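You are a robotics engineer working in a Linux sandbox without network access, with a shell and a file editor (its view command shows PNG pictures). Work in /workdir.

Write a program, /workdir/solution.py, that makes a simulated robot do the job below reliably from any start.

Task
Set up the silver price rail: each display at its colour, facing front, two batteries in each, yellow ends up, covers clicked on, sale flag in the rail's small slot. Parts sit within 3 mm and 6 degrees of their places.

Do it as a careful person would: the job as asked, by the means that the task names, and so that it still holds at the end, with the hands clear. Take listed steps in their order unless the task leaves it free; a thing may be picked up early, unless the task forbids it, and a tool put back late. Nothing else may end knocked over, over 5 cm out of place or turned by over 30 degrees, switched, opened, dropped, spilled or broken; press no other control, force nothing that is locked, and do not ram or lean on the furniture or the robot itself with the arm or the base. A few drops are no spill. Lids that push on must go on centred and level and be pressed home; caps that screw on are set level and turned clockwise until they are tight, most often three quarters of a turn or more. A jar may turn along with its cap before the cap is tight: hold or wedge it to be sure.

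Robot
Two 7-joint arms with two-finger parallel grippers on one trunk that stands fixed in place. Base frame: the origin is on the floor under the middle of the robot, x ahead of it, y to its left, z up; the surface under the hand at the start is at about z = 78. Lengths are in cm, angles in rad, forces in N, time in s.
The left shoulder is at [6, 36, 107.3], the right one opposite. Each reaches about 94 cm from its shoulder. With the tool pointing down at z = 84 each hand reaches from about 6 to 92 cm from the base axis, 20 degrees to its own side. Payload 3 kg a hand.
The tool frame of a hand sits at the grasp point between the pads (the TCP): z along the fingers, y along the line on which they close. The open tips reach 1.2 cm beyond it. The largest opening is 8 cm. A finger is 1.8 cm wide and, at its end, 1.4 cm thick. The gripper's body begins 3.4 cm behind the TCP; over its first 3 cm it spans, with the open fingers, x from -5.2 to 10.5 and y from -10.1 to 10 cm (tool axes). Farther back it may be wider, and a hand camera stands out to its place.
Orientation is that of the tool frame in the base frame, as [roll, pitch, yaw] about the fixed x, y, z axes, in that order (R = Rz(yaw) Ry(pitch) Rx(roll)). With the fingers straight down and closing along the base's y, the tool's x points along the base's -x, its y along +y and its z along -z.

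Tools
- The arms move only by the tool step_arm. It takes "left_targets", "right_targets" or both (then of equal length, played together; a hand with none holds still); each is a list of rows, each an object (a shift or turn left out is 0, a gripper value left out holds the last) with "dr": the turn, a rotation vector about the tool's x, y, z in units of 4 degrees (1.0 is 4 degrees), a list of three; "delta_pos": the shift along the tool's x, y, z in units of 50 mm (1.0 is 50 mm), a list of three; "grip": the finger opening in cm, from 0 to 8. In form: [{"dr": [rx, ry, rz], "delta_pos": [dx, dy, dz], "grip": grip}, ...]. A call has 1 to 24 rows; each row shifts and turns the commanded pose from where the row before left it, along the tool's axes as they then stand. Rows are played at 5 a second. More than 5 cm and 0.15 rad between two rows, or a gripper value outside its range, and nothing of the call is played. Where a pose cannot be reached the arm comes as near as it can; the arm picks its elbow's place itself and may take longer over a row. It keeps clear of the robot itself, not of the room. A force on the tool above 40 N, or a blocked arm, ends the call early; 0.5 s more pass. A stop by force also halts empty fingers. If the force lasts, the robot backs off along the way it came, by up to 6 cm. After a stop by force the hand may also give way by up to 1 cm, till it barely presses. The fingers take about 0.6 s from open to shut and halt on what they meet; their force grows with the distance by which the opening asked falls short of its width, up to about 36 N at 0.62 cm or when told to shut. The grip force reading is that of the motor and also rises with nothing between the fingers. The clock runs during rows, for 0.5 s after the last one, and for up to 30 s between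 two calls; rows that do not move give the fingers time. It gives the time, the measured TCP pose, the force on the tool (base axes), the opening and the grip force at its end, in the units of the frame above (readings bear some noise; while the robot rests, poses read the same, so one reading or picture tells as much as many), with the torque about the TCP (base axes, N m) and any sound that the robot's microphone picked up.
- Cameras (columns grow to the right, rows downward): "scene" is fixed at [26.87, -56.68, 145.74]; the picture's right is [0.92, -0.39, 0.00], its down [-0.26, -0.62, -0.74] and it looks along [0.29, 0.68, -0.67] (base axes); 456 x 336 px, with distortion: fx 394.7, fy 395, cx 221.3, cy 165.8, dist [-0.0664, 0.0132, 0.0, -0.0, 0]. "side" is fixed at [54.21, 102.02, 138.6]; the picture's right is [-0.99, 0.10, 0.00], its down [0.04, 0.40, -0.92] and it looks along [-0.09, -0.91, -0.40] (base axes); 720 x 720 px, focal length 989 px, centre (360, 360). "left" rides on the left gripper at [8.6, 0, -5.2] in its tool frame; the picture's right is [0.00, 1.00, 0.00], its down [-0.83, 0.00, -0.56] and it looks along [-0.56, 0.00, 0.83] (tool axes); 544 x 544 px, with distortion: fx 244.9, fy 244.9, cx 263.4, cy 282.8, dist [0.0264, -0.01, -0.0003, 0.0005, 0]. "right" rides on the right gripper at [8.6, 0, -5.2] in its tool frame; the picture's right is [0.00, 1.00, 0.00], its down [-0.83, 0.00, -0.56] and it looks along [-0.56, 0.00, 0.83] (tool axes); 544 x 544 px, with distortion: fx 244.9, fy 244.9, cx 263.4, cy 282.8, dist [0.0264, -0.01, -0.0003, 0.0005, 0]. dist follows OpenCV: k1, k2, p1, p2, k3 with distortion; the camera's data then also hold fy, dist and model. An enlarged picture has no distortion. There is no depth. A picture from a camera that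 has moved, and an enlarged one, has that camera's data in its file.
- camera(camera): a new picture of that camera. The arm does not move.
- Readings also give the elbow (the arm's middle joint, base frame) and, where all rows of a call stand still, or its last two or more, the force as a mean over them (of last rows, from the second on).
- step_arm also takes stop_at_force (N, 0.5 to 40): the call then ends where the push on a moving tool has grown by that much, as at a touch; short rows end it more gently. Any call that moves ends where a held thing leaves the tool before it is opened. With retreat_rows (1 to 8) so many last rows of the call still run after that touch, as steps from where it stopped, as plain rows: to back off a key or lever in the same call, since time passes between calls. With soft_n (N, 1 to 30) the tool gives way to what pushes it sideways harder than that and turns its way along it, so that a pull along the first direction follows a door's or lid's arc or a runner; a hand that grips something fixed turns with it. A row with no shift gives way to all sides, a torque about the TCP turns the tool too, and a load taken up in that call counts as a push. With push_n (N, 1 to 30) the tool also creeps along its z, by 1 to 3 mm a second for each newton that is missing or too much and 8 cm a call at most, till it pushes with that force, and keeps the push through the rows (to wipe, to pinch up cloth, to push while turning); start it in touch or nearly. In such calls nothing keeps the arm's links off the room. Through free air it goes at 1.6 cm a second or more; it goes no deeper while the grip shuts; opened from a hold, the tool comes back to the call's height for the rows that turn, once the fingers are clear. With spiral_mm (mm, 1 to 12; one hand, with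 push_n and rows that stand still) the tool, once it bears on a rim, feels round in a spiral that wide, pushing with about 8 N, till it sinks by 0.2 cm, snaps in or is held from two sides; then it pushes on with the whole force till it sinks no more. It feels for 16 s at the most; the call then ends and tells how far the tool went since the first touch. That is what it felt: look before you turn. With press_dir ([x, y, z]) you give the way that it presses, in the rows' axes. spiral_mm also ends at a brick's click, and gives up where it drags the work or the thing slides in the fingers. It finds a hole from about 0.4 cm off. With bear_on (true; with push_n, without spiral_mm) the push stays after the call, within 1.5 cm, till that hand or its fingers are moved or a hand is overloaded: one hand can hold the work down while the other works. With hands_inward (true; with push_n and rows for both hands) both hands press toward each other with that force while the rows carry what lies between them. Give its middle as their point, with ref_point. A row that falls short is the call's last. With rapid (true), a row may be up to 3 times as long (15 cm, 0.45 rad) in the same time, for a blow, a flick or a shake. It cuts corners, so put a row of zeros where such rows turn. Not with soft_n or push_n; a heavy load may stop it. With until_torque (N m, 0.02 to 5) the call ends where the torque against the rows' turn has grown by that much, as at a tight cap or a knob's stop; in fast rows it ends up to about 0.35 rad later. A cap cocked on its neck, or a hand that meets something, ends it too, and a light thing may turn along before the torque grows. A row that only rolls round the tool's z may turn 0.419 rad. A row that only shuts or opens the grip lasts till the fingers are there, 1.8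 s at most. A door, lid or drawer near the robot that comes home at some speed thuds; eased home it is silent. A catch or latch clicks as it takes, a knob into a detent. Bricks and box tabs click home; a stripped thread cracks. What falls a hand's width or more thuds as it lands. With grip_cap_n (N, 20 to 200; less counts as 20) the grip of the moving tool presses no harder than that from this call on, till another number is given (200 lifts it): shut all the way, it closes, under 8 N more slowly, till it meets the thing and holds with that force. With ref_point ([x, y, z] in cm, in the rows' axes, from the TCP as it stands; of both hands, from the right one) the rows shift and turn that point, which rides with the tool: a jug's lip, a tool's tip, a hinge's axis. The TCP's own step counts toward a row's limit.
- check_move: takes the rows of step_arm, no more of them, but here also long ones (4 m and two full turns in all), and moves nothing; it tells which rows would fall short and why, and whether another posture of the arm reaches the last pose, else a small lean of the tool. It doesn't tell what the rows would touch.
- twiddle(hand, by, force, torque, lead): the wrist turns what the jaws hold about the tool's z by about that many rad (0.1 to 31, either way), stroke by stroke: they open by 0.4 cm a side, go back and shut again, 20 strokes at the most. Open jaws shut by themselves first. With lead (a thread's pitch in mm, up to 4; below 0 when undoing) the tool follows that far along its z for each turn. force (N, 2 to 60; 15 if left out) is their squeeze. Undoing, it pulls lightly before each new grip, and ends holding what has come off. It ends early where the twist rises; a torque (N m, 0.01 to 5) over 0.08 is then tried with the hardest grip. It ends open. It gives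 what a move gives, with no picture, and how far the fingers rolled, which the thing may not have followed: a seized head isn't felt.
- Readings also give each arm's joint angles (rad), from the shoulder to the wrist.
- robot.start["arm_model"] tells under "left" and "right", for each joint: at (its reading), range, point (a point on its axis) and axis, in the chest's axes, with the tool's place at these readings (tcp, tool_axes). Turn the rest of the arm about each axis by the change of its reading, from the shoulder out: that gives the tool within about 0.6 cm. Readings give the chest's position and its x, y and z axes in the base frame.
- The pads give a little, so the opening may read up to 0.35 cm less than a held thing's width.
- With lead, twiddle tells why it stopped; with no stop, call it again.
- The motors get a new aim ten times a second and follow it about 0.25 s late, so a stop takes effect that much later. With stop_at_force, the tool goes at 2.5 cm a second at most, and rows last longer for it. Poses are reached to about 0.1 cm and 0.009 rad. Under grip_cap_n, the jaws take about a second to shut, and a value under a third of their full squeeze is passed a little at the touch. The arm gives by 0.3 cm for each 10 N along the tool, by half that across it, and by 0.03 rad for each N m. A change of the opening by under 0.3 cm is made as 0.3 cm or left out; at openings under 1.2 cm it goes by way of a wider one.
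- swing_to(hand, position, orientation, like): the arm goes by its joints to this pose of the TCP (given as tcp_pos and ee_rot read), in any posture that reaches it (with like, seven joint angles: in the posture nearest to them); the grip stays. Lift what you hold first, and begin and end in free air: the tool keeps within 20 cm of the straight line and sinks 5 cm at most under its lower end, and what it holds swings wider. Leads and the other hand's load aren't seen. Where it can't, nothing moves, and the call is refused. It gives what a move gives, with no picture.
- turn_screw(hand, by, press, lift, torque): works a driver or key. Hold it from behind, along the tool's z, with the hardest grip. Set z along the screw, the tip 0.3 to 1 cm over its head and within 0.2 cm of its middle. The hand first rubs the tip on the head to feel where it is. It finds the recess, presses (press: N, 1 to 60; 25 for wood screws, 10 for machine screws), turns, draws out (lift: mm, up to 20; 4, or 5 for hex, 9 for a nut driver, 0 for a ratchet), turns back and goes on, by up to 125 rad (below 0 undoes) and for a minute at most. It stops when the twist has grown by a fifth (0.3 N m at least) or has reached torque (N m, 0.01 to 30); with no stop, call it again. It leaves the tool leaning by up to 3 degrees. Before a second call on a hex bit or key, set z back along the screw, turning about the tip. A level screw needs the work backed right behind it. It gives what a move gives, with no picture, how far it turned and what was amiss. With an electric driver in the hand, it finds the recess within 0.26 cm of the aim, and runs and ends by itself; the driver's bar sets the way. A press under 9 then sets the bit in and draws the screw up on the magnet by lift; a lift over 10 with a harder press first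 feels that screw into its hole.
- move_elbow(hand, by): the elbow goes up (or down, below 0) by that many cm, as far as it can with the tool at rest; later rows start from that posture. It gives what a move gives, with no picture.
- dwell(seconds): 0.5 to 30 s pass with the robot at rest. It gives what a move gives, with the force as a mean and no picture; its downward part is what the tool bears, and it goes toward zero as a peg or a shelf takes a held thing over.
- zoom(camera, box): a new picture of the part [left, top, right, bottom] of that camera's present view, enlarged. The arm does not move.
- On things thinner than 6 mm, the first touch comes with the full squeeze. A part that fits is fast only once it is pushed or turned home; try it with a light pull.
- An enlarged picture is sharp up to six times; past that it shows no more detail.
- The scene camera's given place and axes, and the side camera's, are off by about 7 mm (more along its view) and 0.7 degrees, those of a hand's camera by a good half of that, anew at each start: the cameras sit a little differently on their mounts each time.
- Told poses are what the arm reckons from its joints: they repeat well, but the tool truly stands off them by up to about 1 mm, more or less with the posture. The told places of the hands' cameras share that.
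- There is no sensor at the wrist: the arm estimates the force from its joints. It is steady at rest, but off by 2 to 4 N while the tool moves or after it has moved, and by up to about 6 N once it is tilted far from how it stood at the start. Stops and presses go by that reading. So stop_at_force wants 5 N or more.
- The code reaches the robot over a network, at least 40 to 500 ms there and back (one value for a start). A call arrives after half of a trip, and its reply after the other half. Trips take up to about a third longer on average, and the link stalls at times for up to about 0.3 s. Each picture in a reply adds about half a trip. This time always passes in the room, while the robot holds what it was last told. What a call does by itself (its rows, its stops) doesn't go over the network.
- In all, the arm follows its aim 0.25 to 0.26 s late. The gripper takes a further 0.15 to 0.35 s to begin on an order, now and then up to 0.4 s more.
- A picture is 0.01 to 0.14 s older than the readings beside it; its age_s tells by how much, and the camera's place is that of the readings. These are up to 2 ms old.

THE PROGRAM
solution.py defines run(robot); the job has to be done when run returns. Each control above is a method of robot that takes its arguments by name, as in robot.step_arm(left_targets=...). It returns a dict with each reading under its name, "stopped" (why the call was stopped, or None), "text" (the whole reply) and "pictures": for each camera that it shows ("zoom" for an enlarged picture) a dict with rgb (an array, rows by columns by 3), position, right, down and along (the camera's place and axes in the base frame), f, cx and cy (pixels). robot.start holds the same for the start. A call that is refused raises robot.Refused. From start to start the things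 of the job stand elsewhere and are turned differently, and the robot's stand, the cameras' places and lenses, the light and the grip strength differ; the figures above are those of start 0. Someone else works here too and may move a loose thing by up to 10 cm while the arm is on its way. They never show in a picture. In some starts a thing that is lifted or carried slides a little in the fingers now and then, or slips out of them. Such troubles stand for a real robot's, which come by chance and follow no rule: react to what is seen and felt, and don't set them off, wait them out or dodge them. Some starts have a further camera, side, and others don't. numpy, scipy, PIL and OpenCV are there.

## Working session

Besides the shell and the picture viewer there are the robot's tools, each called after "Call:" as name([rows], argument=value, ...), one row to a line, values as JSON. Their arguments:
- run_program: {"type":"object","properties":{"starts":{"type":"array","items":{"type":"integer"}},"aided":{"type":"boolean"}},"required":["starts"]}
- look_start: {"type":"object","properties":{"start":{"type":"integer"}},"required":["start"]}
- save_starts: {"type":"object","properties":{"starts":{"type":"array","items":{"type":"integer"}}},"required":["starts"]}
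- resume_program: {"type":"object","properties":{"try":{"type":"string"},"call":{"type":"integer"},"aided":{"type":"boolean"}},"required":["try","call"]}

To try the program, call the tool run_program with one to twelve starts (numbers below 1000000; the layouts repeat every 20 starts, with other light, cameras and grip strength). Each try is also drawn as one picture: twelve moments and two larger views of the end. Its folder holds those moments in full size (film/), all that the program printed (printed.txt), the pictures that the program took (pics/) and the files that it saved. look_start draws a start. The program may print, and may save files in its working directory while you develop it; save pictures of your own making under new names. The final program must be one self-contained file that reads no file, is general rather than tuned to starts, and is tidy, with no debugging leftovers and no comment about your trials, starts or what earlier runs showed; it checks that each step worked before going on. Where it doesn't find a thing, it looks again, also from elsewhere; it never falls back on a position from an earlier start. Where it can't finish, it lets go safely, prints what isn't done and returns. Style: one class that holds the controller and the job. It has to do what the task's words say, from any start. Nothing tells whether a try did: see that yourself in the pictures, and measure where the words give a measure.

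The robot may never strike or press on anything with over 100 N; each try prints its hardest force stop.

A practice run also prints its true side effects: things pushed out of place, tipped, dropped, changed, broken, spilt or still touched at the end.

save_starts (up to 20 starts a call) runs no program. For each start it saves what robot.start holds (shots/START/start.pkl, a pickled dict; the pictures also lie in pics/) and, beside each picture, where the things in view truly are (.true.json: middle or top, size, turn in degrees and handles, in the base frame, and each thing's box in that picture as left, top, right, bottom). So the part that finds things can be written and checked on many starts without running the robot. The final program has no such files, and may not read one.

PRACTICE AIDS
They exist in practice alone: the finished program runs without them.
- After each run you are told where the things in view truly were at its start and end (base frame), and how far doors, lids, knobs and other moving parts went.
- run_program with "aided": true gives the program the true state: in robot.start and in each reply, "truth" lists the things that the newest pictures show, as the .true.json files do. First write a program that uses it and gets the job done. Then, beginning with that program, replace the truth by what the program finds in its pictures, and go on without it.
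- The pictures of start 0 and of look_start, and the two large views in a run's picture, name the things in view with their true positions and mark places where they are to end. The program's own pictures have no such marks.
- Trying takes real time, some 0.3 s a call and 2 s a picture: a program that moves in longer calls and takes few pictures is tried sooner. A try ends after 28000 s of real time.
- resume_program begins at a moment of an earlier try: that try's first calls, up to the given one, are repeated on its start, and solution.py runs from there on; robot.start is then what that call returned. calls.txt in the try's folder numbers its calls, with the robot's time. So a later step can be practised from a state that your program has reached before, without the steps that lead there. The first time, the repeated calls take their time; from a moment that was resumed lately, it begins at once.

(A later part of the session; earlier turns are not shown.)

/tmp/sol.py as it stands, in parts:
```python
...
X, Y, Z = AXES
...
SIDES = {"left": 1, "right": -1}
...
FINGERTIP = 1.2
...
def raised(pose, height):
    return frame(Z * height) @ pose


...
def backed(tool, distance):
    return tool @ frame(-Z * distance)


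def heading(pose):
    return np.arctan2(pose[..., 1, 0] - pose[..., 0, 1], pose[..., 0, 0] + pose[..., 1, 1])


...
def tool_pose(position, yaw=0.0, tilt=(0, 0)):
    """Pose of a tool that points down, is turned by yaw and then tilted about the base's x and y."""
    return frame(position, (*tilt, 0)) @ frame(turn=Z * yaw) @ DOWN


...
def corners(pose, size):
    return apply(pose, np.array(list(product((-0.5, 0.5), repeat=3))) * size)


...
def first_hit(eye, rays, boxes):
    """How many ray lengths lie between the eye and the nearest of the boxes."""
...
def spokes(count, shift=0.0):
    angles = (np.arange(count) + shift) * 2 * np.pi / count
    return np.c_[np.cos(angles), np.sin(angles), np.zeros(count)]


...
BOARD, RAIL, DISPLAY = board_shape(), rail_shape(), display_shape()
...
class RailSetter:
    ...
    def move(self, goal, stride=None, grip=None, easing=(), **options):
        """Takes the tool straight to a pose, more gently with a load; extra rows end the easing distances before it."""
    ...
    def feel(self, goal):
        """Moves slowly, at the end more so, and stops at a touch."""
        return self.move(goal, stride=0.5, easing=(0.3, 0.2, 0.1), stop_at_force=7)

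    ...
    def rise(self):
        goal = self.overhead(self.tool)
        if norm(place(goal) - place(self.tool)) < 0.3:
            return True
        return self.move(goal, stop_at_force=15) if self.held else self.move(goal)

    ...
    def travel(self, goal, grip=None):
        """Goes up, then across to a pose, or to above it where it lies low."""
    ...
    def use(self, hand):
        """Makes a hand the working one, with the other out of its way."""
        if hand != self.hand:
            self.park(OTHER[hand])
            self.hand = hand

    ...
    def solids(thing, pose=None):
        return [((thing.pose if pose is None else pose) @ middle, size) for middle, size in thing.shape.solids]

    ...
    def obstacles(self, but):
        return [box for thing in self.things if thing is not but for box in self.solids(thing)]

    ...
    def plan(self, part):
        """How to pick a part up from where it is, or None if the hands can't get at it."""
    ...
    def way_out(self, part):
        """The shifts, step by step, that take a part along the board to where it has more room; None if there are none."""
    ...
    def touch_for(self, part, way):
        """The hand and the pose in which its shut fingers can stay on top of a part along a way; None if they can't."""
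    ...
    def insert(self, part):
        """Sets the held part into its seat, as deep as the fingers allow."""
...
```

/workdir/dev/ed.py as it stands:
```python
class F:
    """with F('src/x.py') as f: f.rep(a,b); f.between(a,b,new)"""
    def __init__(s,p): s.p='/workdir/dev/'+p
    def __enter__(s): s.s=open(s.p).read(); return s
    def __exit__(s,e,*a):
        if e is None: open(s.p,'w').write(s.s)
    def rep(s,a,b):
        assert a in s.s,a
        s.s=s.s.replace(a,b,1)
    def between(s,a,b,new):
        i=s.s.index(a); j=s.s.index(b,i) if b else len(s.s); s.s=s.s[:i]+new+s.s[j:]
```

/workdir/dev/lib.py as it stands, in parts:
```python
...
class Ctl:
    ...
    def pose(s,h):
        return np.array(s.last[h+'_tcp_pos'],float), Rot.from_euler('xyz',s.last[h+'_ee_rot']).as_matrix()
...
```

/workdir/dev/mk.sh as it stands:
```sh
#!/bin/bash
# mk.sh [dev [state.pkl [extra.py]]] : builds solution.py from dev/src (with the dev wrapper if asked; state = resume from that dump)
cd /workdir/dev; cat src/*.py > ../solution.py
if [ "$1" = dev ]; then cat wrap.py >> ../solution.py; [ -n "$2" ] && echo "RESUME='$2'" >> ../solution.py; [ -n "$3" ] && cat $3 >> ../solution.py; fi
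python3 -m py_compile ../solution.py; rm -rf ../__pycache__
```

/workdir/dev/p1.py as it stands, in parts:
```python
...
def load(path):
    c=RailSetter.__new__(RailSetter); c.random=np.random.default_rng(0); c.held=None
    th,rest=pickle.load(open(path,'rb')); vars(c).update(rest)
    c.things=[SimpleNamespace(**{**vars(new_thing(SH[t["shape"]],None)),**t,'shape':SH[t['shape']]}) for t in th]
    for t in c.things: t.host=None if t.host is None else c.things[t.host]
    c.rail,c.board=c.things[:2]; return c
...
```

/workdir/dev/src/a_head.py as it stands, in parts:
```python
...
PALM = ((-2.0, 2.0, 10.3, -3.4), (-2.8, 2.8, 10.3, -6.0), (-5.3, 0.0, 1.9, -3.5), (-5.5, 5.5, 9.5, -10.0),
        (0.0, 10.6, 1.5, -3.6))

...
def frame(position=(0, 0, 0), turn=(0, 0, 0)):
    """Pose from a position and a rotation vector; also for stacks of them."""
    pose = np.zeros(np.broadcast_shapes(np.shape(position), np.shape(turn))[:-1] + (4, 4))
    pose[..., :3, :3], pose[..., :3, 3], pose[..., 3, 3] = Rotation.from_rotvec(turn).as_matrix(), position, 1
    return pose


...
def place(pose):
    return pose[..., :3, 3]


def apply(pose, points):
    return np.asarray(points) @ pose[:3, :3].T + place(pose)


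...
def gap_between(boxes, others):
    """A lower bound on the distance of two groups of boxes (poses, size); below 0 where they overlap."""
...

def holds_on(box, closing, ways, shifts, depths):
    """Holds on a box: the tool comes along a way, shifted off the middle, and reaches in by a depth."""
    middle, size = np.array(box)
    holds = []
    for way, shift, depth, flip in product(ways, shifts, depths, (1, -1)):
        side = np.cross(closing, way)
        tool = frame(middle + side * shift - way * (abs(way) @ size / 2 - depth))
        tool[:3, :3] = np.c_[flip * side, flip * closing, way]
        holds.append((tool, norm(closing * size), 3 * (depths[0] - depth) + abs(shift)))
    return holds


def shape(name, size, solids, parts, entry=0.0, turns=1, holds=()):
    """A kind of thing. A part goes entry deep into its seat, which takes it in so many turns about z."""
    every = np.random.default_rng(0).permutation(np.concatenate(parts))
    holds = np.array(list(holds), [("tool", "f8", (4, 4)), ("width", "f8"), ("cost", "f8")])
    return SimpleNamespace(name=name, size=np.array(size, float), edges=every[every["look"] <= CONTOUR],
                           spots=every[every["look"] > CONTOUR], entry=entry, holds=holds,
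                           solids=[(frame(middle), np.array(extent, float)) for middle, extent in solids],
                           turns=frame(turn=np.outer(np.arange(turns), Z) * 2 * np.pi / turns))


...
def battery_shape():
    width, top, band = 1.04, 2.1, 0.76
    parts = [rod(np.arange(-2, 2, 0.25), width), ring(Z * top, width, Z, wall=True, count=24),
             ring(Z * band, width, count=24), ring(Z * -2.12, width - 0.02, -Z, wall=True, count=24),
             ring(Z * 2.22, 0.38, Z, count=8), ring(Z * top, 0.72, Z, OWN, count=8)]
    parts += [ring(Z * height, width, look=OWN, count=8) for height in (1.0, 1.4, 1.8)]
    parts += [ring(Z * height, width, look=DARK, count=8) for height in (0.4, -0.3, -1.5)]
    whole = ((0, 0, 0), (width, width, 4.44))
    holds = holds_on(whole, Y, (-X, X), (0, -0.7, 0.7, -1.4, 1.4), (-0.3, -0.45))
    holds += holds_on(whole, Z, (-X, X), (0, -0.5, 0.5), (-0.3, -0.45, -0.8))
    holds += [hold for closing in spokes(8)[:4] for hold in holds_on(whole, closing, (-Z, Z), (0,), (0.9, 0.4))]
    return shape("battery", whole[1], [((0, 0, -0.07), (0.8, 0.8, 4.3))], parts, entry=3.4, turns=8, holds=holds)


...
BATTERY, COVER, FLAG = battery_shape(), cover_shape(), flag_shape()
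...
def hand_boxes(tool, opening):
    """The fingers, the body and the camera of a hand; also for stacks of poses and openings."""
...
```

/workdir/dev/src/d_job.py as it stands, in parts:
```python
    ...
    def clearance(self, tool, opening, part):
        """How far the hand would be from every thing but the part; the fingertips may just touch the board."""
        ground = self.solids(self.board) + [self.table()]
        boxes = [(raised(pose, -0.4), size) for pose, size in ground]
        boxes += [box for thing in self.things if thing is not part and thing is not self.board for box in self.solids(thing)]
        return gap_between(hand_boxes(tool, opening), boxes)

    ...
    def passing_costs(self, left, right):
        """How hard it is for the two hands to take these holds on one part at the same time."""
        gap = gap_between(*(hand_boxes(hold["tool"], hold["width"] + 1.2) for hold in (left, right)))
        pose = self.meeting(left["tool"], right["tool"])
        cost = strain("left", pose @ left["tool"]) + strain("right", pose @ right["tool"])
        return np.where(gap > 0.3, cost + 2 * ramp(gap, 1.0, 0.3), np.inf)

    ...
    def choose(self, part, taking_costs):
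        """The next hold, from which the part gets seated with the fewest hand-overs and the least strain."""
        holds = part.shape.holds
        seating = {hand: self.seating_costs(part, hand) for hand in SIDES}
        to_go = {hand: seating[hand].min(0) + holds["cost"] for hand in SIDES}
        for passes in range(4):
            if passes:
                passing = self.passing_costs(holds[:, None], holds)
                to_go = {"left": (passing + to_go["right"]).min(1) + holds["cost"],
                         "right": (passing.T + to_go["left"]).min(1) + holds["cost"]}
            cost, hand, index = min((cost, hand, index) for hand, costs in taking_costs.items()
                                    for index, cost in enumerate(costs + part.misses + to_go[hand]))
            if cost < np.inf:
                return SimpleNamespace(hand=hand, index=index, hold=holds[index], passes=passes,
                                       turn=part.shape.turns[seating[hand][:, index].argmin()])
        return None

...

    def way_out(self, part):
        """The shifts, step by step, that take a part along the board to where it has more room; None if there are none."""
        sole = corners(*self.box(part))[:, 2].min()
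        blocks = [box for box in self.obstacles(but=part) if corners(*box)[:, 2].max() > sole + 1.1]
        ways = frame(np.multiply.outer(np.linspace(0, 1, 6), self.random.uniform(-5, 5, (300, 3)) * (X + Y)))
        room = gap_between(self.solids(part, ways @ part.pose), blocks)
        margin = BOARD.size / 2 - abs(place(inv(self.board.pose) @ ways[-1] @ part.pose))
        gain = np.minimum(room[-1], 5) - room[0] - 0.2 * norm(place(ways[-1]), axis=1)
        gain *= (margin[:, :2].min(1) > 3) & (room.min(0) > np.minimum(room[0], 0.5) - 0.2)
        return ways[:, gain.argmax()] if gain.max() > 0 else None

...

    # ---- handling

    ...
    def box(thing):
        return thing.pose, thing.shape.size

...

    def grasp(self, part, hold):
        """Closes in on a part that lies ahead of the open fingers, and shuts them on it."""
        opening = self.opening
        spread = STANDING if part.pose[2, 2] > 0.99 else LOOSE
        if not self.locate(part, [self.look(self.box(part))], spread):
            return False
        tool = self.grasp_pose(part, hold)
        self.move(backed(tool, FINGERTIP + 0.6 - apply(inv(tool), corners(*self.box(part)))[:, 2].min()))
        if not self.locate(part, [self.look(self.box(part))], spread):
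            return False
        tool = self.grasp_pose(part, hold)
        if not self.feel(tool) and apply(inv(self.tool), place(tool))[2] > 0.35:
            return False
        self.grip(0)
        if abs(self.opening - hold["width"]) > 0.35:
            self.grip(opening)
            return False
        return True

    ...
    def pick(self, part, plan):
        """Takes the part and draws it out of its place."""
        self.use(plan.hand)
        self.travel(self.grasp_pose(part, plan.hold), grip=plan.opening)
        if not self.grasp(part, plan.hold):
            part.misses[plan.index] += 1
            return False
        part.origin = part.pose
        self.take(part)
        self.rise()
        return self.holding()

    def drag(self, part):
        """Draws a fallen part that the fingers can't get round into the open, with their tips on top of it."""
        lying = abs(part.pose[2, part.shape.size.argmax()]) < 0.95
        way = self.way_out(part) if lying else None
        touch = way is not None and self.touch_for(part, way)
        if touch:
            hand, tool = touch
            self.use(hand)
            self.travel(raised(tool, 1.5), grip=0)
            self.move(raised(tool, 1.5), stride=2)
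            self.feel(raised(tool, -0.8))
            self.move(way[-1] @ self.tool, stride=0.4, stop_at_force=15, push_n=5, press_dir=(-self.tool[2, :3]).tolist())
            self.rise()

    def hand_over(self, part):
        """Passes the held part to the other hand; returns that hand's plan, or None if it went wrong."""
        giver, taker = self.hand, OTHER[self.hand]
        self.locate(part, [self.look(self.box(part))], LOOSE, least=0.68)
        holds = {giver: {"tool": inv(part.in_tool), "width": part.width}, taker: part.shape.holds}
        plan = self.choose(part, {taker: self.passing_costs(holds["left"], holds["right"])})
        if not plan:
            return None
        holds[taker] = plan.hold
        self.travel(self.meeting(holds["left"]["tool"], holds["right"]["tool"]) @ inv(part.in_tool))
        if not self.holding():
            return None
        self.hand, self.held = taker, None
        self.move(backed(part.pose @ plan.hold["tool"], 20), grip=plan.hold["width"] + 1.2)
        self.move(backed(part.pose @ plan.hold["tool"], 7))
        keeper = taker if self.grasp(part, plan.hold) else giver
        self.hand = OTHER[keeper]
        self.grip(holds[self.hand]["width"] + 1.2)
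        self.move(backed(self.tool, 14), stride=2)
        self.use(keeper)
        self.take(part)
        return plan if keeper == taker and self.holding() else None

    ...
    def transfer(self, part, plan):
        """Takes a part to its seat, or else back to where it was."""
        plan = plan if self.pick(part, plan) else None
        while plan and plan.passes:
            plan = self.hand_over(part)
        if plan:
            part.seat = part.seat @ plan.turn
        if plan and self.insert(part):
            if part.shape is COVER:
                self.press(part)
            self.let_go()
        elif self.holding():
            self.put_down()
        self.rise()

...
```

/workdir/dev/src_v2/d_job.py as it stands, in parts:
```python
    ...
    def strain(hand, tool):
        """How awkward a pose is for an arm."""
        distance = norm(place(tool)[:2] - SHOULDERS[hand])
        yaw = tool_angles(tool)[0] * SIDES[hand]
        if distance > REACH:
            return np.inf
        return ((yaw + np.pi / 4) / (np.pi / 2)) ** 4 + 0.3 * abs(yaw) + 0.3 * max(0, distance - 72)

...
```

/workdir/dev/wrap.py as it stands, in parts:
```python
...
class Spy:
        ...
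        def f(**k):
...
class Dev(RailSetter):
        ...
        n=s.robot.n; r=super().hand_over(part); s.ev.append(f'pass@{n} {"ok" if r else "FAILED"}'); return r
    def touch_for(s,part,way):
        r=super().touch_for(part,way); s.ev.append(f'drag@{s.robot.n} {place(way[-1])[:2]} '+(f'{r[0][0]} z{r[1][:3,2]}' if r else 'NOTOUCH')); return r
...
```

View /tmp/a.png

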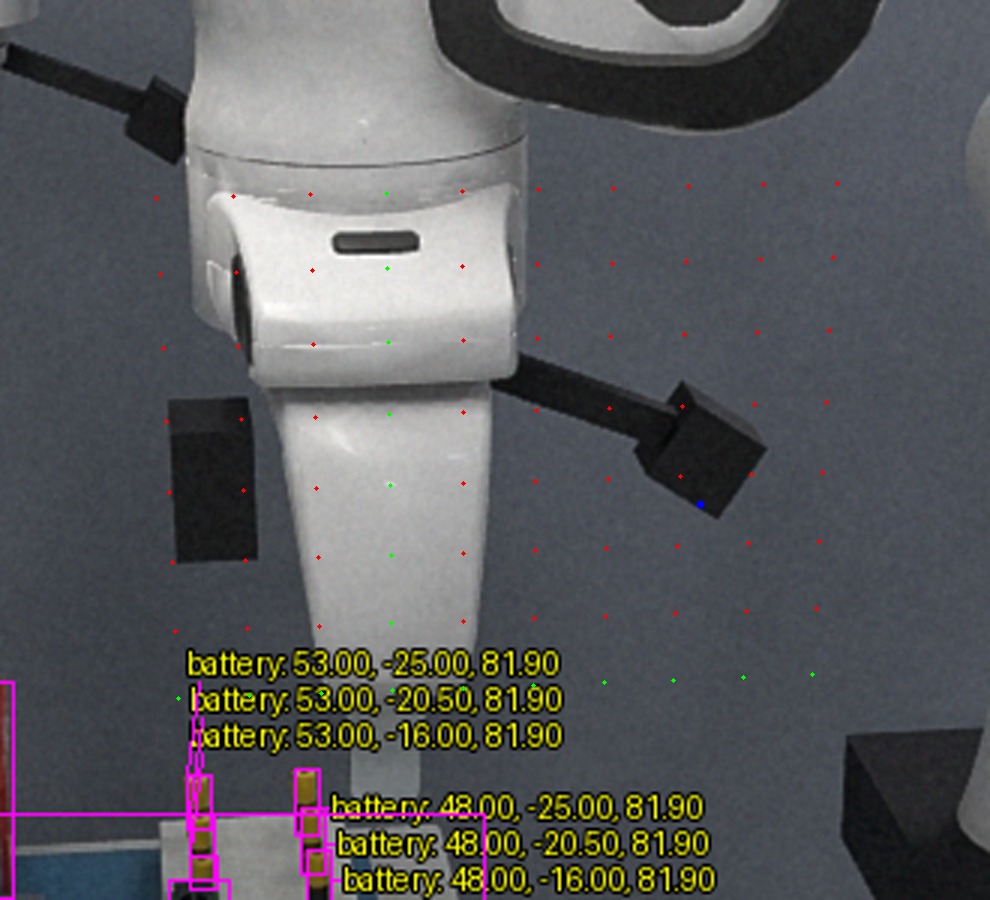

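```bash
cd /workdir/dev; cp -r src src_v4; cat > /tmp/e.py <<'E'
import sys; sys.path.insert(0,'/workdir/dev')
from ed import F
with F('src/a_head.py') as f:
    f.rep("(0.0, 10.6, 1.5, -3.6))","(0.0, 10.6, 1.5, -6.0), (7.0, 9.4, 1.5, -4.5))")
E
python3 /tmp/e.py
cat > p4.py <<'E'
# coverage of lying batteries
from p1 import *
c=load('../runs/021_start3/state_108.pkl')
part=[t for t in c.things if t.shape is BATTERY][0]
for t in c.things: print(t.shape.name,apply(inv(c.rail.pose),place(t.pose)))
z=place(c.board.pose)[2]-0.2
rng=np.random.default_rng(1)
for x in (-3.0,-3.6,-4.5,-5.5,-6.5,-7.3,-11,-12.5):
  out=''
  for y in (-12,-8,-4,0,4,8,12,16):
    for yaw in (np.pi/2,0.8,0):
        p=apply(c.rail.pose,(x,y,0)); p[2]=z+0.52
        part.pose=frame(p,Z*yaw)@frame(turn=Y*np.pi/2)
        if gap_between(c.solids(part),c.obstacles(part))<-0.1: out+='#'; continue
        if c.plan(part): out+='P'; continue
        way=c.way_out(part)
        out+='d' if way is not None and c.touch_for(part,way) else '-' if way is not None else '?'
    out+=' '
  print(x,out,flush=True)
E
time python3 p4.py
```

```text
rail [0. 0. 0.]
parts board [-7.27 -4.38 -1.27]
display [ 0.03 -7.53  3.49]
display [-0.01  2.54  3.53]
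display [ 0.02 12.58  3.5 ]
sale flag [ -0.71 -24.39   2.69]
battery [-14.56 -16.84   1.07]
battery [ -9.56 -16.85   1.11]
battery [ -9.57 -21.37   1.06]
battery [-14.6  -25.83   1.09]
battery [-14.6  -21.32   1.06]
battery [ -9.58 -25.86   1.1 ]
cover [-13.34 -10.75  -0.46]
cover [-13.42   0.97  -0.44]
cover [-14.99  14.64  -0.45]
-3.0 -## -## -## -## -## d## -## -## 
-3.6 d## d## d## d## d## d## d## d## 
-4.5 ddd ddd ddd ddd ddd ddd ddd ddd 
-5.5 ddP ddP ddP ddP ddP ddP ddP ddP 
-6.5 dPP PdP PdP PdP PdP PdP PdP PPP 
-7.3 dPP PPP P?P PdP P?P PdP PdP PPP 
-11 d## P## P-P d## P## PPP PPP PPP 
-12.5 ### ### ##P ### ### PPP P## P## 
real	1m44.132s
user	1m36.680s
sys	0m7.180s
```

```bash
cd /workdir/dev; cat > /tmp/e.py <<'E'
import sys; sys.path.insert(0,'/workdir/dev')
from ed import F
with F('src/d_job.py') as f:
    f.between("    def way_out(self, part):","    # ---- handling",'''    def ways_out(self, part):
        """Ways along the board that give a part more room, as shifts step by step; the best come first."""
        sole = corners(*self.box(part))[:, 2].min()
        blocks = [box for box in self.obstacles(but=part) if corners(*box)[:, 2].max() > sole + 1.1]
        ways = frame(np.multiply.outer(np.linspace(0, 1, 6), self.random.uniform(-5, 5, (300, 3)) * (X + Y)))
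        room = gap_between(self.solids(part, ways @ part.pose), blocks)
        margin = BOARD.size / 2 - abs(place(inv(self.board.pose) @ ways[-1] @ part.pose))
        gain = np.minimum(room[-1], 5) - room[0] - 0.2 * norm(place(ways[-1]), axis=1)
        gain *= (margin[:, :2].min(1) > 3) & (room.min(0) > np.minimum(room[0], 0.5) - 0.2)
        return [ways[:, index] for index in np.argsort(-gain)[:12] if gain[index] > 0]

    def plan_drag(self, part):
        """A hand, the pose in which its shut fingers touch a fallen part, and a shift; None if there are none."""
        sky = place(part.pose) + 100 * Z
        crest = sky - Z * first_hit(sky, -Z[None], [self.box(part)])
        choices = list(product([0 * X, *spokes(8) * 0.4], heading(self.rail.pose) + np.arange(8) * np.pi / 4,
                               (0, -0.3, 0.3, -0.45, 0.45, -0.6, 0.6)))
        tools = np.array([backed(tool_pose(crest + aside, yaw) @ frame(turn=Y * pitch), FINGERTIP)
                          for aside, yaw, pitch in choices])
        costs = np.array([2 * norm(aside) + 4 * abs(pitch) for aside, _, pitch in choices])
        for way in self.ways_out(part):
            free = self.clearance(way[:, None] @ tools, 0, part).min(0) > 0.15
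            cost, hand, index = min((cost, hand, index) for hand in SIDES for index, cost
                                    in enumerate(np.where(free, costs + strain(hand, tools), np.inf)))
            if cost < np.inf:
                return hand, tools[index], way[-1]
        return None

''')
    f.between("        lying = abs(part.pose[2, part.shape.size.argmax()])","    def hand_over",'''        lying = abs(part.pose[2, part.shape.size.argmax()]) < 0.95
        if lying and (plan := self.plan_drag(part)):
            hand, tool, shift = plan
            self.use(hand)
            self.travel(raised(tool, 1.5), grip=0)
            self.move(raised(tool, 1.5), stride=2)
            self.feel(raised(tool, -0.8))
            self.move(shift @ self.tool, stride=0.4, stop_at_force=15, push_n=5, press_dir=(-self.tool[2, :3]).tolist())
            self.rise()

''')
with F('wrap.py') as f:
    f.between("    def touch_for(s,part,way):","    def grasp(",'''    def plan_drag(s,part):
        r=super().plan_drag(part); s.ev.append(f'drag@{s.robot.n} '+(f'{place(r[2])[:2]} {r[0][0]} z{r[1][:3,2]}' if r else 'NOTOUCH')); return r
''')
with F('p4.py') as f:
    f.between("        way=c.way_out","    out+=' '","        out+='d' if c.plan_drag(part) else '-'\n")
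    f.rep("(-3.0,-3.6,-4.5,-5.5,-6.5,-7.3,-11,-12.5)","(-3.0,-7.3,-11)")
E
python3 /tmp/e.py; python3 p4.py | tail -3
cat h.py > hx.py; echo "DROPS=[(1,(-3.2,5),1.57),(1,(-4,-3),0.6)]" >> hx.py; ./mk.sh dev /workdir/runs/021_start3/state_108.pkl hx.py
```

```text
-3.0 -## -## -## -## -## d## -## -## 
-7.3 dPP PPP P-P PdP PdP PdP PdP PPP 
-11 d## P## P-P d## P## PPP PPP PPP 
```

Call:
resume_program(try="021_start3", call=108, aided=true)

```text
start 3: the program ran to its end; ended at 895 s after 312 calls; force stops 2, the hardest at 40 N; side effects: none; picture: runs/042_start3/film.png
truly, at the start (base frame, cm): price display middle [48.5, 4.1, 82.0], turned -90.0 degrees; battery middle [48.0, -16.0, 81.9], turned -90.0 degrees; battery middle [48.0, -20.5, 81.9], turned -90.0 degrees; price display middle [48.5, -7.3, 82.0], turned -90.0 degrees; battery middle [48.0, -25.0, 81.9], turned -90.0 degrees; battery middle [43.0, -16.0, 81.9], turned -90.0 degrees; price display middle [48.5, 15.5, 82.0], turned -90.0 degrees; battery middle [43.0, -20.5, 81.9], turned -90.0 degrees; battery middle [43.0, -25.0, 81.9], turned -90.0 degrees; sale flag middle [56.8, -23.5, 83.6], turned -90.0 degrees; battery cover middle [44.1, 1.8, 80.4], turned 104.0 degrees; battery cover middle [44.2, -9.9, 80.4], turned 87.0 degrees; battery cover middle [42.5, 15.5, 80.4], turned -90.0 degrees; spray bottle trigger middle [84.8, 2.0, 100.5], turned to -0.0 degrees (shut 0.0, open 20.0); delivery note middle [69.4, -20.0, 78.0], turned -95.0 degrees; crumpled paper middle [68.1, -5.6, 79.6]
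truly, at the end (base frame, cm): price display middle [57.5, 13.5, 84.4], turned -90.0 degrees; battery middle [57.6, 11.5, 86.6], turned -79.0 degrees; battery middle [48.0, -20.5, 81.9], turned -90.0 degrees; price display middle [57.5, 3.5, 84.4], turned -90.0 degrees; battery middle [48.0, -25.0, 81.9], turned -90.0 degrees; battery middle [51.3, 8.1, 79.9], turned -180.0 degrees; price display middle [57.5, -6.5, 84.4], turned -90.0 degrees; battery middle [43.0, -20.5, 81.9], turned -90.0 degrees; battery middle [43.0, -25.0, 81.9], turned -90.0 degrees; sale flag middle [56.6, -23.5, 83.6], turned -90.0 degrees; battery cover middle [44.1, 1.8, 80.4], turned 104.0 degrees; battery cover middle [44.2, -9.9, 80.4], turned 87.0 degrees; battery cover middle [42.5, 15.5, 80.4], turned -90.0 degrees
truly, parts that move: spray bottle trigger turns from 0 (shut) to 20 (open) degrees: -0 at the start, -0 to -0 on the way, -0 at the end; right bench drawer slides from 0 (shut) to 380 (open) mm: 0 at the start, 0 to 0 on the way, 0 at the end

DROP 1 (-3.2, 5): None bR0 not yet refind battery@11 True [54.35  7.74 79.88] up-0.00 e[ 0.05  0.04 -0.02  0.   90.22 90.  ] NOPLAN drag@21 [-4.93  2.2 ] r z[ 0.3   0.   -0.96] refind battery@29 True [53.48  8.04 79.84] up-0.01 e[ 0.08  0.14 -0.06  0.   90.56 90.  ]; None bR0 not yet NOPLAN drag@40 [-3.63  0.92] r z[ 0.3   0.   -0.96] refind battery@45 True [53.1   8.08 79.85] up-0.01 e[ 0.1   0.08 -0.05  0.   90.54 90.  ]; None bR0 not yet NOPLAN drag@56 [-3.63  1.6 ] r z[ 0.3   0.   -0.96] refind battery@61 True [53.1   8.07 79.85] up-0.01 e[ 0.1   0.07 -0.05  0.   90.79 90.  ]; None bR0 not yet NOPLAN drag@72 [-3.49  0.92] r z[ 0.3   0.   -0.96] refind battery@77 True [52.29  8.16 79.85] up-0.01 e[ 0.09  0.06 -0.05  0.   90.62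 90.  ]; None bL0 not yet NOPLAN drag@88 [-2.4  -0.86] l z[ 0.3   0.   -0.96] refind battery@95 True [51.95  7.94 79.9 ] up-0.01 e[ 0.05  0.04  0.    0.   90.54 90.  ]; None bL0 not yet NOPLAN drag@105 [-2.26  0.98] l z[ 0.3   0.   -0.96] STOP@109  stop); the commanded pose is now the measured one refind battery@110 True [51.39  8.14 79.89] up-0.01 e[ 0.09  0.04 -0.01  0.   90.47 90.  ]; 
DROP 1 (-4, -3): None bL0 not yet swing_to@122 swing_to@171 refind battery@133 True [53.9  -0.2  79.87] up-0.00 e[ 0.1   0.1  -0.03  0.   90.05 90.  ] NOPLAN drag@177 [-3.54 -2.41] l z[ 0.3   0.   -0.96] STOP@184  stop); the commanded pose is now the measured one refind battery@185 True [53.59 -0.28 79.89] up-0.00 e[ 0.09  0.02 -0.01  0.   90.23 90.  ]; None bL0 not yet NOPLAN drag@196 [-2.9  -0.24] l z[ 0.3   0.   -0.96] refind battery@201 True [52.53 -0.2  79.91] up-0.00 e[ 0.13  0.    0.01  0.   90.08 90.  ]; None bR0 not yet NOPLAN drag@212 [-1.89  1.05] r z[ 0.3   0.   -0.96] refind battery@219 True [52.09  0.06 79.86] up-0.01 e[-0.01  0.06 -0.04  0.   90.51 90.  ]; None bR0 not yet NOPLAN drag@239 [-1.43 -1.03] r z[ 0.3   0.   -0.96] refind battery@244 True [51.36 -0.14 79.89] up-0.01 e[ 0.06  0.06 -0.01  0.   90.74 90.  ]; r passes 2 at [-0.82  0.5   0.  ] way [1. 0. 0.] cl [0. 0. 1.] c 0.5 bR1 pass@271 ok nofit bat M22 0.68 pass@284 ok; The price rail is set up.
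real 1176 cpu 169 pics 102
```

```bash
cd /workdir/runs/042_start3; grep -n "step" log.txt | sed -n '12,22p;70,76p' | cut -c1-220; grep -A8 "call 10[0-9] \|call 177" log.txt | cut -c1-220
```

```text
15:  step 16 l 5 [54.33, 7.75, 93.09] F [-1.1, -1.1, -0.9] w 3.04 q [-0.1  0.2  0.6  2.2 -0.3  0.7  0.8]  
16:  step 18 l 9 [54.32, 7.76, 93.28] F [0.0, -0.2, -1.4] w 3.04 q [-0.3  0.3  0.9  2.2 -0.3  0.6 -0.3]  
17:  step 20 l 9 [54.3, 7.73, 93.2] F [1.2, 0.6, -0.7] w 3.04 q [-0.5  0.4  1.1  2.2 -0.4  0.8 -1.2]  
20:  step 22 l 3 [54.33, 7.86, 101.94] F [0.2, 0.1, -1.1] w 3.04 q [-0.7  0.3  1.3  2.1 -0.2  1.  -1.3]  
21:  step 23 l 17 [36.1, 46.11, 109.92] F [0.6, -0.2, -2.6] w 3.04 q [-1.1 -1.   0.6  2.7  0.5  1.4 -0.8]  
22:  step 24 r 24 [49.34, 2.02, 93.65] F [-0.2, 1.5, -0.9] w 0.0 q [ 0.3  0.2  0.5  2.2 -0.5  0.6 -1.7]  
23:  step 25 r 3 [50.96, 8.05, 91.54] F [-0.8, -0.7, 0.1] w 0.0 q [ 0.3  0.4  0.5  2.  -0.7  0.6 -1.8]  
24:  step 26 r 5 [53.73, 8.11, 83.14] F [-0.9, 2.0, -0.1] w 0.0 q [ 0.4  0.6  0.4  1.9 -0.9  0.5 -1.7]  
25:  step 27 r 8 [53.75, 7.99, 81.61] F [-0.7, 3.0, -0.9] w 0.0 q [ 0.4  0.7  0.3  1.9 -0.9  0.5 -1.7] ght hand): the force on the tool changed by as muc 
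26:  step 28 r 14 [50.17, 9.62, 80.85] F [0.1, 3.0, -0.1] w 0.0 q [ 0.5  0.6  0.3  2.  -0.9  0.5 -1.6] ight hand): the force on the tool changed by as mu 
27:  step 29 r 3 [46.87, 9.53, 91.62] F [-0.9, 1.0, -1.8] w 0.0 q [ 0.4  0.4  0.5  2.1 -0.7  0.6 -1.7]  
87:  step 98 l 6 [47.64, 10.69, 101.62] F [1.0, 1.0, -1.0] w 0.0 q [-0.9 -0.7  1.3  2.4  0.9  1.1 -0.6]  
88:  step 100 l 5 [51.98, 7.91, 92.23] F [0.2, 1.6, 0.0] w 0.0 q [-1.2 -0.9  1.7  2.2  1.   1.  -0.1]  
89:  step 102 l 9 [51.94, 7.92, 92.51] F [0.4, -0.2, -1.1] w 0.0 q [-1.3 -0.6  1.8  2.3  0.9  0.9 -1.1]  
90:  step 104 l 9 [51.94, 7.87, 92.41] F [0.5, -0.5, -1.5] w 0.0 q [-1.5 -0.5  2.   2.2  0.7  0.9 -2. ]  
94:  step 106 l 17 [48.9, 7.95, 91.59] F [1.3, -0.5, -0.9] w 0.0 q [-1.  -0.9  1.7  2.4  1.2  0.7 -0.1]  
95:  step 107 l 5 [51.6, 7.95, 83.04] F [0.0, 0.1, 1.2] w 0.0 q [-1.3 -1.   2.   2.3  1.4  0.6 -0.3]  
96:  step 108 l 8 [51.68, 7.97, 81.72] F [-1.1, -0.5, 1.3] w 0.0 q [-1.3 -1.   2.   2.3  1.4  0.6 -0.3] ft hand): the force on the tool changed by as much 
FIT battery [51.95  7.94 79.9 ] call 105 None
  step 106 l 17 [48.9, 7.95, 91.59] F [1.3, -0.5, -0.9] w 0.0 q [-1.  -0.9  1.7  2.4  1.2  0.7 -0.1]  
  step 107 l 5 [51.6, 7.95, 83.04] F [0.0, 0.1, 1.2] w 0.0 q [-1.3 -1.   2.   2.3  1.4  0.6 -0.3]  
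  step 108 l 8 [51.68, 7.97, 81.72] F [-1.1, -0.5, 1.3] w 0.0 q [-1.3 -1.   2.   2.3  1.4  0.6 -0.3] ft hand): the force on the tool changed by as much 
  step 109 l 7 [49.89, 8.7, 81.34] F [0.9, -0.3, -0.6] w 0.0 q [-1.3 -1.   2.   2.3  1.5  0.6 -0.3] ft hand): the force on the tool passed its limit a 
  step 110 l 3 [46.73, 8.67, 91.6] F [0.6, 0.5, -2.5] w 0.0 q [-0.9 -0.8  1.7  2.5  1.2  0.7 -0.1]  
  step 111 l 5 [55.74, 7.89, 101.93] F [0.5, 0.4, -1.7] w 0.0 q [-1.6 -0.7  1.8  1.8  0.7  1.6  0. ]  
  step 113 l 6 [47.31, 10.36, 101.66] F [1.1, -0.8, -0.5] w 0.0 q [-0.8 -0.7  1.3  2.4  0.8  1.  -0.5]  
  step 115 l 5 [51.37, 8.04, 92.36] F [-0.2, 0.4, 0.5] w 0.0 q [-1.2 -0.8  1.7  2.3  1.   0.9 -0.1]  
--
FIT battery [53.9  -0.2  79.87] call 177 None
  step 178 r 3 [53.8, -0.34, 102.03] F [-1.0, 1.2, -1.5] w 0.0 q [ 0.5  0.2  0.1  2.   0.1  1.  -1.4]  
  step 179 r 17 [36.1, -46.06, 109.92] F [0.4, 1.2, -1.5] w 0.0 q [-0.1 -0.8 -0.2  2.7 -0.1  1.2 -0.2]  
  step 180 l 24 [49.26, 4.99, 93.73] F [0.6, -0.9, -1.7] w 0.0 q [ 0.4  0.1  0.2  2.4 -0.4  0.5 -1.8]  
  step 181 l 3 [50.89, -0.13, 91.67] F [0.3, 0.9, -0.7] w 0.0 q [ 0.4  0.2  0.2  2.3 -0.6  0.5 -2. ]  
  step 182 l 5 [53.53, -0.41, 83.05] F [0.6, 0.0, -0.2] w 0.0 q [ 0.5  0.5  0.1  2.1 -0.7  0.4 -1.9]  
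  step 183 l 8 [53.57, -0.29, 81.72] F [0.7, -0.2, 0.2] w 0.0 q [ 0.5  0.5  0.1  2.1 -0.8  0.3 -1.8] ft hand): the force on the tool changed by as much 
  step 184 l 11 [52.49, -0.85, 81.56] F [0.2, -0.2, -0.7] w 0.06 q [ 0.5  0.5  0.1  2.2 -0.8  0.3 -1.8] ft hand): the force on the tool passed its limit a 
  step 185 l 3 [49.37, -0.9, 91.64] F [-0.3, -0.4, -1.2] w 0.0 q [ 0.4  0.2  0.3  2.3 -0.6  0.5 -1.9]  
```

View /workdir/runs/042_start3/film.png

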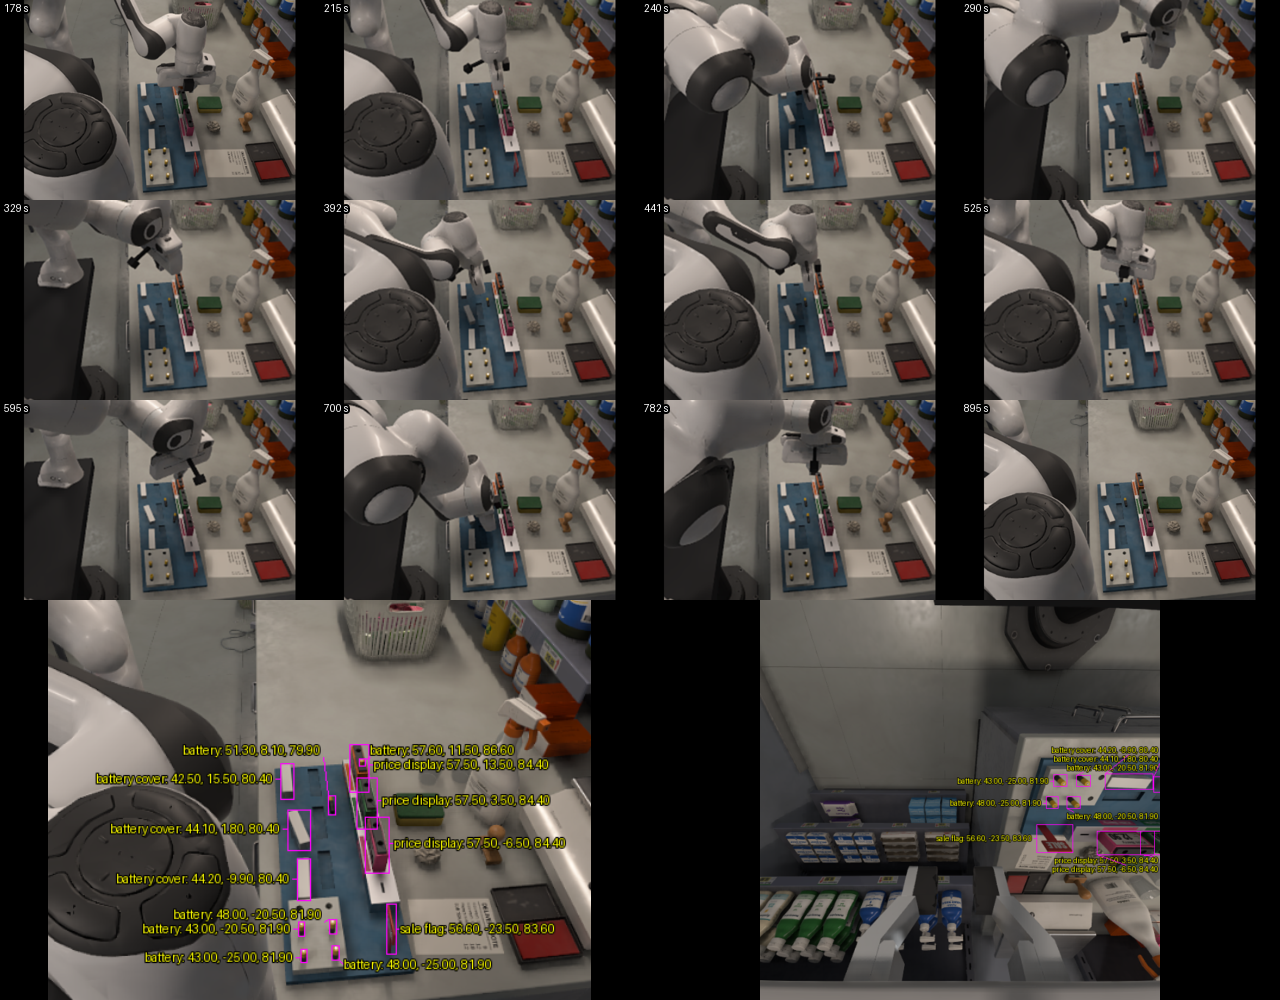

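```bash
cd /workdir/runs; for d in 021_* 031_*; do grep -B3 -A0 "left the\|eft the" $d/log.txt | grep "step" | tail -n +1 >/dev/null; awk -v d=$d '/^FIT [a-z]/{fit=$2" "$3" "$4" "$5} /step/{if($0~/thing left|left the/){print d, fit, "|", prev, "->", $2,$3,$5,$6,$7}; prev=$5" "$6" "$7}' $d/log.txt; done; grep -h -o "SLIP@[0-9]* z[0-9.]*[^;]*;" 021_*/printed.txt 031_*/printed.txt | cut -c1-200
```

```text
021_start14 display [63.56 9.1 81.89] | [63.51, 9.13, 85.69] -> 55 l [63.49, 9.16, 94.94]
021_start3 display [48.49 15.56 81.93] | [48.41, 15.67, 85.75] -> 32 r [48.49, 15.66, 94.8]
021_start8 battery [ 53.07 -15.04 | [52.99, -15.06, 85.52] -> 99 l [53.01, -15.05, 93.74]
031_start11 battery [ 38.03 -14.89 | [38.0, -14.92, 83.13] -> 121 l [37.98, -14.95, 87.05]
031_start14 battery [ 63.07 -15.43 | [63.15, -15.44, 93.61] -> 141 r [67.85, -5.91, 93.67]
031_start16 display [58.5 2.79 81.89] | [58.66, 2.78, 96.24] -> 74 l [62.06, 8.79, 96.15]
031_start16 battery [ 53. -14.91 | [53.17, -14.89, 93.8] -> 133 l [55.64, -10.81, 93.69]
031_start16 battery [ 52.99 -10.39 | [53.1, -10.48, 93.71] -> 200 l [56.8, -3.15, 93.73]
031_start16 battery [55.67 -5.26 83.28] | [55.58, -5.19, 93.66] -> 219 l [58.85, 1.17, 93.65]
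031_start2 battery [ 42.99 -10.98 | [43.03, -10.95, 83.14] -> 176 r [42.98, -10.95, 87.21]
031_start4 battery [ 53.05 -10.98 | [53.09, -11.05, 83.2] -> 177 l [53.03, -11.1, 88.21]
031_start4 cover [47.55 -2.29 80.33] | [47.52, -2.25, 91.8] -> 273 l [53.4, -2.0, 91.94]
031_start4 cover [46.33 18.74 80.22] | [46.38, 18.84, 91.91] -> 316 l [54.63, 18.54, 91.81]
031_start8 battery [ 53.05 -10.58 | [53.06, -10.54, 83.12] -> 133 l [53.05, -10.54, 88.06]
031_start8 battery [ 47.99 -10.63 | [48.1, -10.57, 83.03] -> 199 l [48.08, -10.54, 92.43]
SLIP@55 z94.94 refind display@56 True [71.34 -1.8  80.41] up1.00 refind display@74 True [71.16 -1.85 80.66] up1.00 refind display@79 True [70.99 -1.91 80.48] up1.00 refind display@84 True [72.54  0.94
SLIP@32 z94.8 refind display@33 True [48.51 15.47 81.97] up1.00;
SLIP@99 z93.74 refind battery@100 True [ 53.12 -11.63  79.41] up1.00 refind battery@110 True [ 53.08 -12.01  80.41] up1.00 refind battery@118 True [ 53.08 -11.9   80.38] up1.00 refind battery@126 True
SLIP@121 z87.05 refind battery@122 True [ 38.08 -14.9   81.88] up1.00 e[ 0.08  0.1  -0.02  0.    0.36  0.  ];
SLIP@141 z93.67 heard thud@141 refind battery@142 True [65.44 -5.54 79.83] up-0.03 e[ 0.04  0.06 -0.07  0.   91.45 90.  ];
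SLIP@74 z96.15 heard thud@74 refind display@75 True [60.89  6.79 82.65] up1.00 e[ 0.09 -0.01 -0.15 -0.09  0.14  0.  ];
SLIP@133 z93.69 heard thud@133 refind battery@134 True [ 54.37 -12.82  83.27] up1.00 e[ 0.17  0.08 -0.13  0.    0.42  0.  ];
SLIP@200 z93.73 heard thud@200 refind battery@201 True [55.67 -5.26 83.28] up1.00 e[ 0.07  0.04 -0.12  0.    0.08  0.  ];
SLIP@219 z93.65 heard thud@219 refind battery@220 True [57.94 -0.86 80.69] up1.00 e[ 0.04  0.04 -0.11  0.    0.18  0.  ];
SLIP@176 z87.21 refind battery@177 True [ 42.93 -11.02  81.96] up1.00 e[-0.07 -0.02  0.06  0.    0.53  0.  ];
SLIP@177 z88.21 swing_to@208 refind battery@178 True [ 52.99 -10.92  81.88] up1.00 e[-0.01  0.08 -0.02  0.    0.54  0.  ];
SLIP@273 z91.94 heard thud@273 refind cover@274 True [45.65 -2.07 80.25] up-1.00 e[  0.05  -0.07  -0.15  57.6  179.82 180.  ];
SLIP@316 z91.81 refind cover@317 True [51.84 18.26 80.33] up1.00 e[ 0.04  0.06 -0.07 -0.07  1.38  0.  ];
SLIP@133 z88.06 swing_to@162 refind battery@134 True [ 53.14 -10.53  81.74] up1.00 e[ 0.14 -0.03 -0.16  0.    0.36  0.  ];
```

```bash
cd /workdir/dev; cat > /tmp/e.py <<'E'
import sys; sys.path.insert(0,'/workdir/dev')
from ed import F
with F('src/a_head.py') as f:
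    f.rep("(0.0, 10.6, 1.5, -6.0), (7.0, 9.4, 1.5, -4.5))","(0.0, 7.0, 1.5, -7.0), (9.0, 10.6, 1.5, -5.8), (6.8, 9.4, 1.5, -4.5))")
    f.between("def holds_on(","def shape(",'''def holds_on(box, closing, ways, shifts, depths, leans=(0,)):
    """Holds on a box: the tool comes along a way, shifted off the middle, reaches in by a depth and leans."""
    middle, size = np.array(box)
    holds = []
    for way, shift, depth, lean, flip in product(ways, shifts, depths, leans, (1, -1)):
        side = np.cross(closing, way)
        tips = frame(middle + side * shift - way * (abs(way) @ size / 2 - depth - FINGERTIP + 0.9 * abs(lean)))
        tips[:3, :3] = np.c_[flip * side, flip * closing, way]
        cost = 3 * (depths[0] - depth) + abs(shift) + 3 * abs(lean)
        holds.append((backed(tips @ frame(turn=Y * lean), FINGERTIP), norm(closing * size), cost))
    return holds


''')
    f.rep("""    holds += [hold for closing in spokes(8)""","""    holds += holds_on(whole, Y, (X,), (0, -1.4, 1.4), (-0.3,), (0.3, -0.3, 0.5))
    holds += holds_on(whole, Z, (X,), (0, -0.5, 0.5), (-0.3,), (0.3, -0.3, 0.5))
    holds += [hold for closing in spokes(8)""")
with F('src/d_job.py') as f:
    f.between("    def ways_out(self, part):","    def plan_drag",'''    def ways_out(self, part):
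        """Ways along the board, as shifts step by step, after which the fingers get round a part; the best come first."""
        sole = corners(*self.box(part))[:, 2].min()
        blocks = [box for box in self.obstacles(but=part) if corners(*box)[:, 2].max() > sole + 1.1]
        ways = frame(np.multiply.outer(np.linspace(0, 1, 9), self.random.uniform(-9, 9, (600, 3)) * (X + Y)))
        room = gap_between(self.solids(part, ways @ part.pose), blocks)
        margin = BOARD.size / 2 - abs(place(inv(self.board.pose) @ ways[-1] @ part.pose))
        ways = ways[:, (margin[:, :2].min(1) > 2.5) & (room.min(0) > np.minimum(room[0], 0.5) - 0.2)]
        holds = part.shape.holds[(part.pose @ part.shape.holds["tool"])[:, 2, 2] < -0.8]
        room = gap_between(hand_boxes(ways[-1][:, None] @ part.pose @ holds["tool"], holds["width"] + 1), blocks)
        merit = np.minimum(room, 1).max(1, initial=-9) - 0.1 * norm(place(ways[-1]), axis=1)
        return [ways[:, index] for index in np.argsort(-merit)[:12]]

''')
    f.rep("""        for passes in range(4):
            if passes:
                passing = self.passing_costs(holds[:, None], holds)
""","""        for passes in range(4):
            if passes == 1:
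                passing = self.passing_costs(holds[:, None], holds)
            if passes:
""")
    f.rep("""        if not self.grasp(part, plan.hold):
            part.misses[plan.index] += 1
            return False
""","""        if not self.grasp(part, plan.hold):
            return False
""")
    f.rep("""        plan = plan if self.pick(part, plan) else None
        while plan and plan.passes:
            plan = self.hand_over(part)
        if plan:
            part.seat = part.seat @ plan.turn
""","""        first_hold = plan.index
        plan = plan if self.pick(part, plan) else None
        while plan and plan.passes:
            plan = self.hand_over(part)
        if plan:
            part.seat = part.seat @ plan.turn
        else:
            part.misses[first_hold] += 1
""")
with F('p4.py') as f:
    f.rep("(-3.0,-7.3,-11)","(-3.0,-3.6,-4.5,-5.5,-6.5,-7.3,-11,-12.5,3.8,5,7)")
    f.rep("for y in (-12,-8,-4,0,4,8,12,16)","for y in (-12,-4,4,12)")
    f.rep("if c.plan(part): out+='P'; continue","if p:=c.plan(part): out+=str(p.passes); continue")
E
python3 /tmp/e.py; sed -i 's/p\[2\]=z+0.52/p[2]=z+0.52-1.4*(x>3)/' p4.py; time python3 p4.py | tail -11
```

```text
-3.0 2## 2## 2## 2## 
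-3.6 2## 2## 2## 2## 
-4.5 2dd 2d1 2d1 2d1 
-5.5 2d1 2d1 2d1 2d1 
-6.5 d11 2d1 2d1 2d1 
-7.3 d11 2d1 2d1 2d1 
-11 d## 2d2 2## 221 
-12.5 ### ##2 ### 2## 
3.8 -## -## -## -## 
5 2-# 2-# 2-# 2-# 
7 222 2-2 2-2 222 
real	1m35.497s
user	1m27.596s
sys	0m6.519s
```

```bash
cd /workdir/dev; cat h.py > hx.py; echo "DROPS=[(2,(-6,-6),1.57,(0,0),83.5),(2,(-8,5),1.5,(0,0),83.5),(2,(-5,12),1.8,(0,0),83.5)]" >> hx.py; ./mk.sh dev /workdir/runs/021_start3/state_238.pkl hx.py
```

```text
(no output)
```

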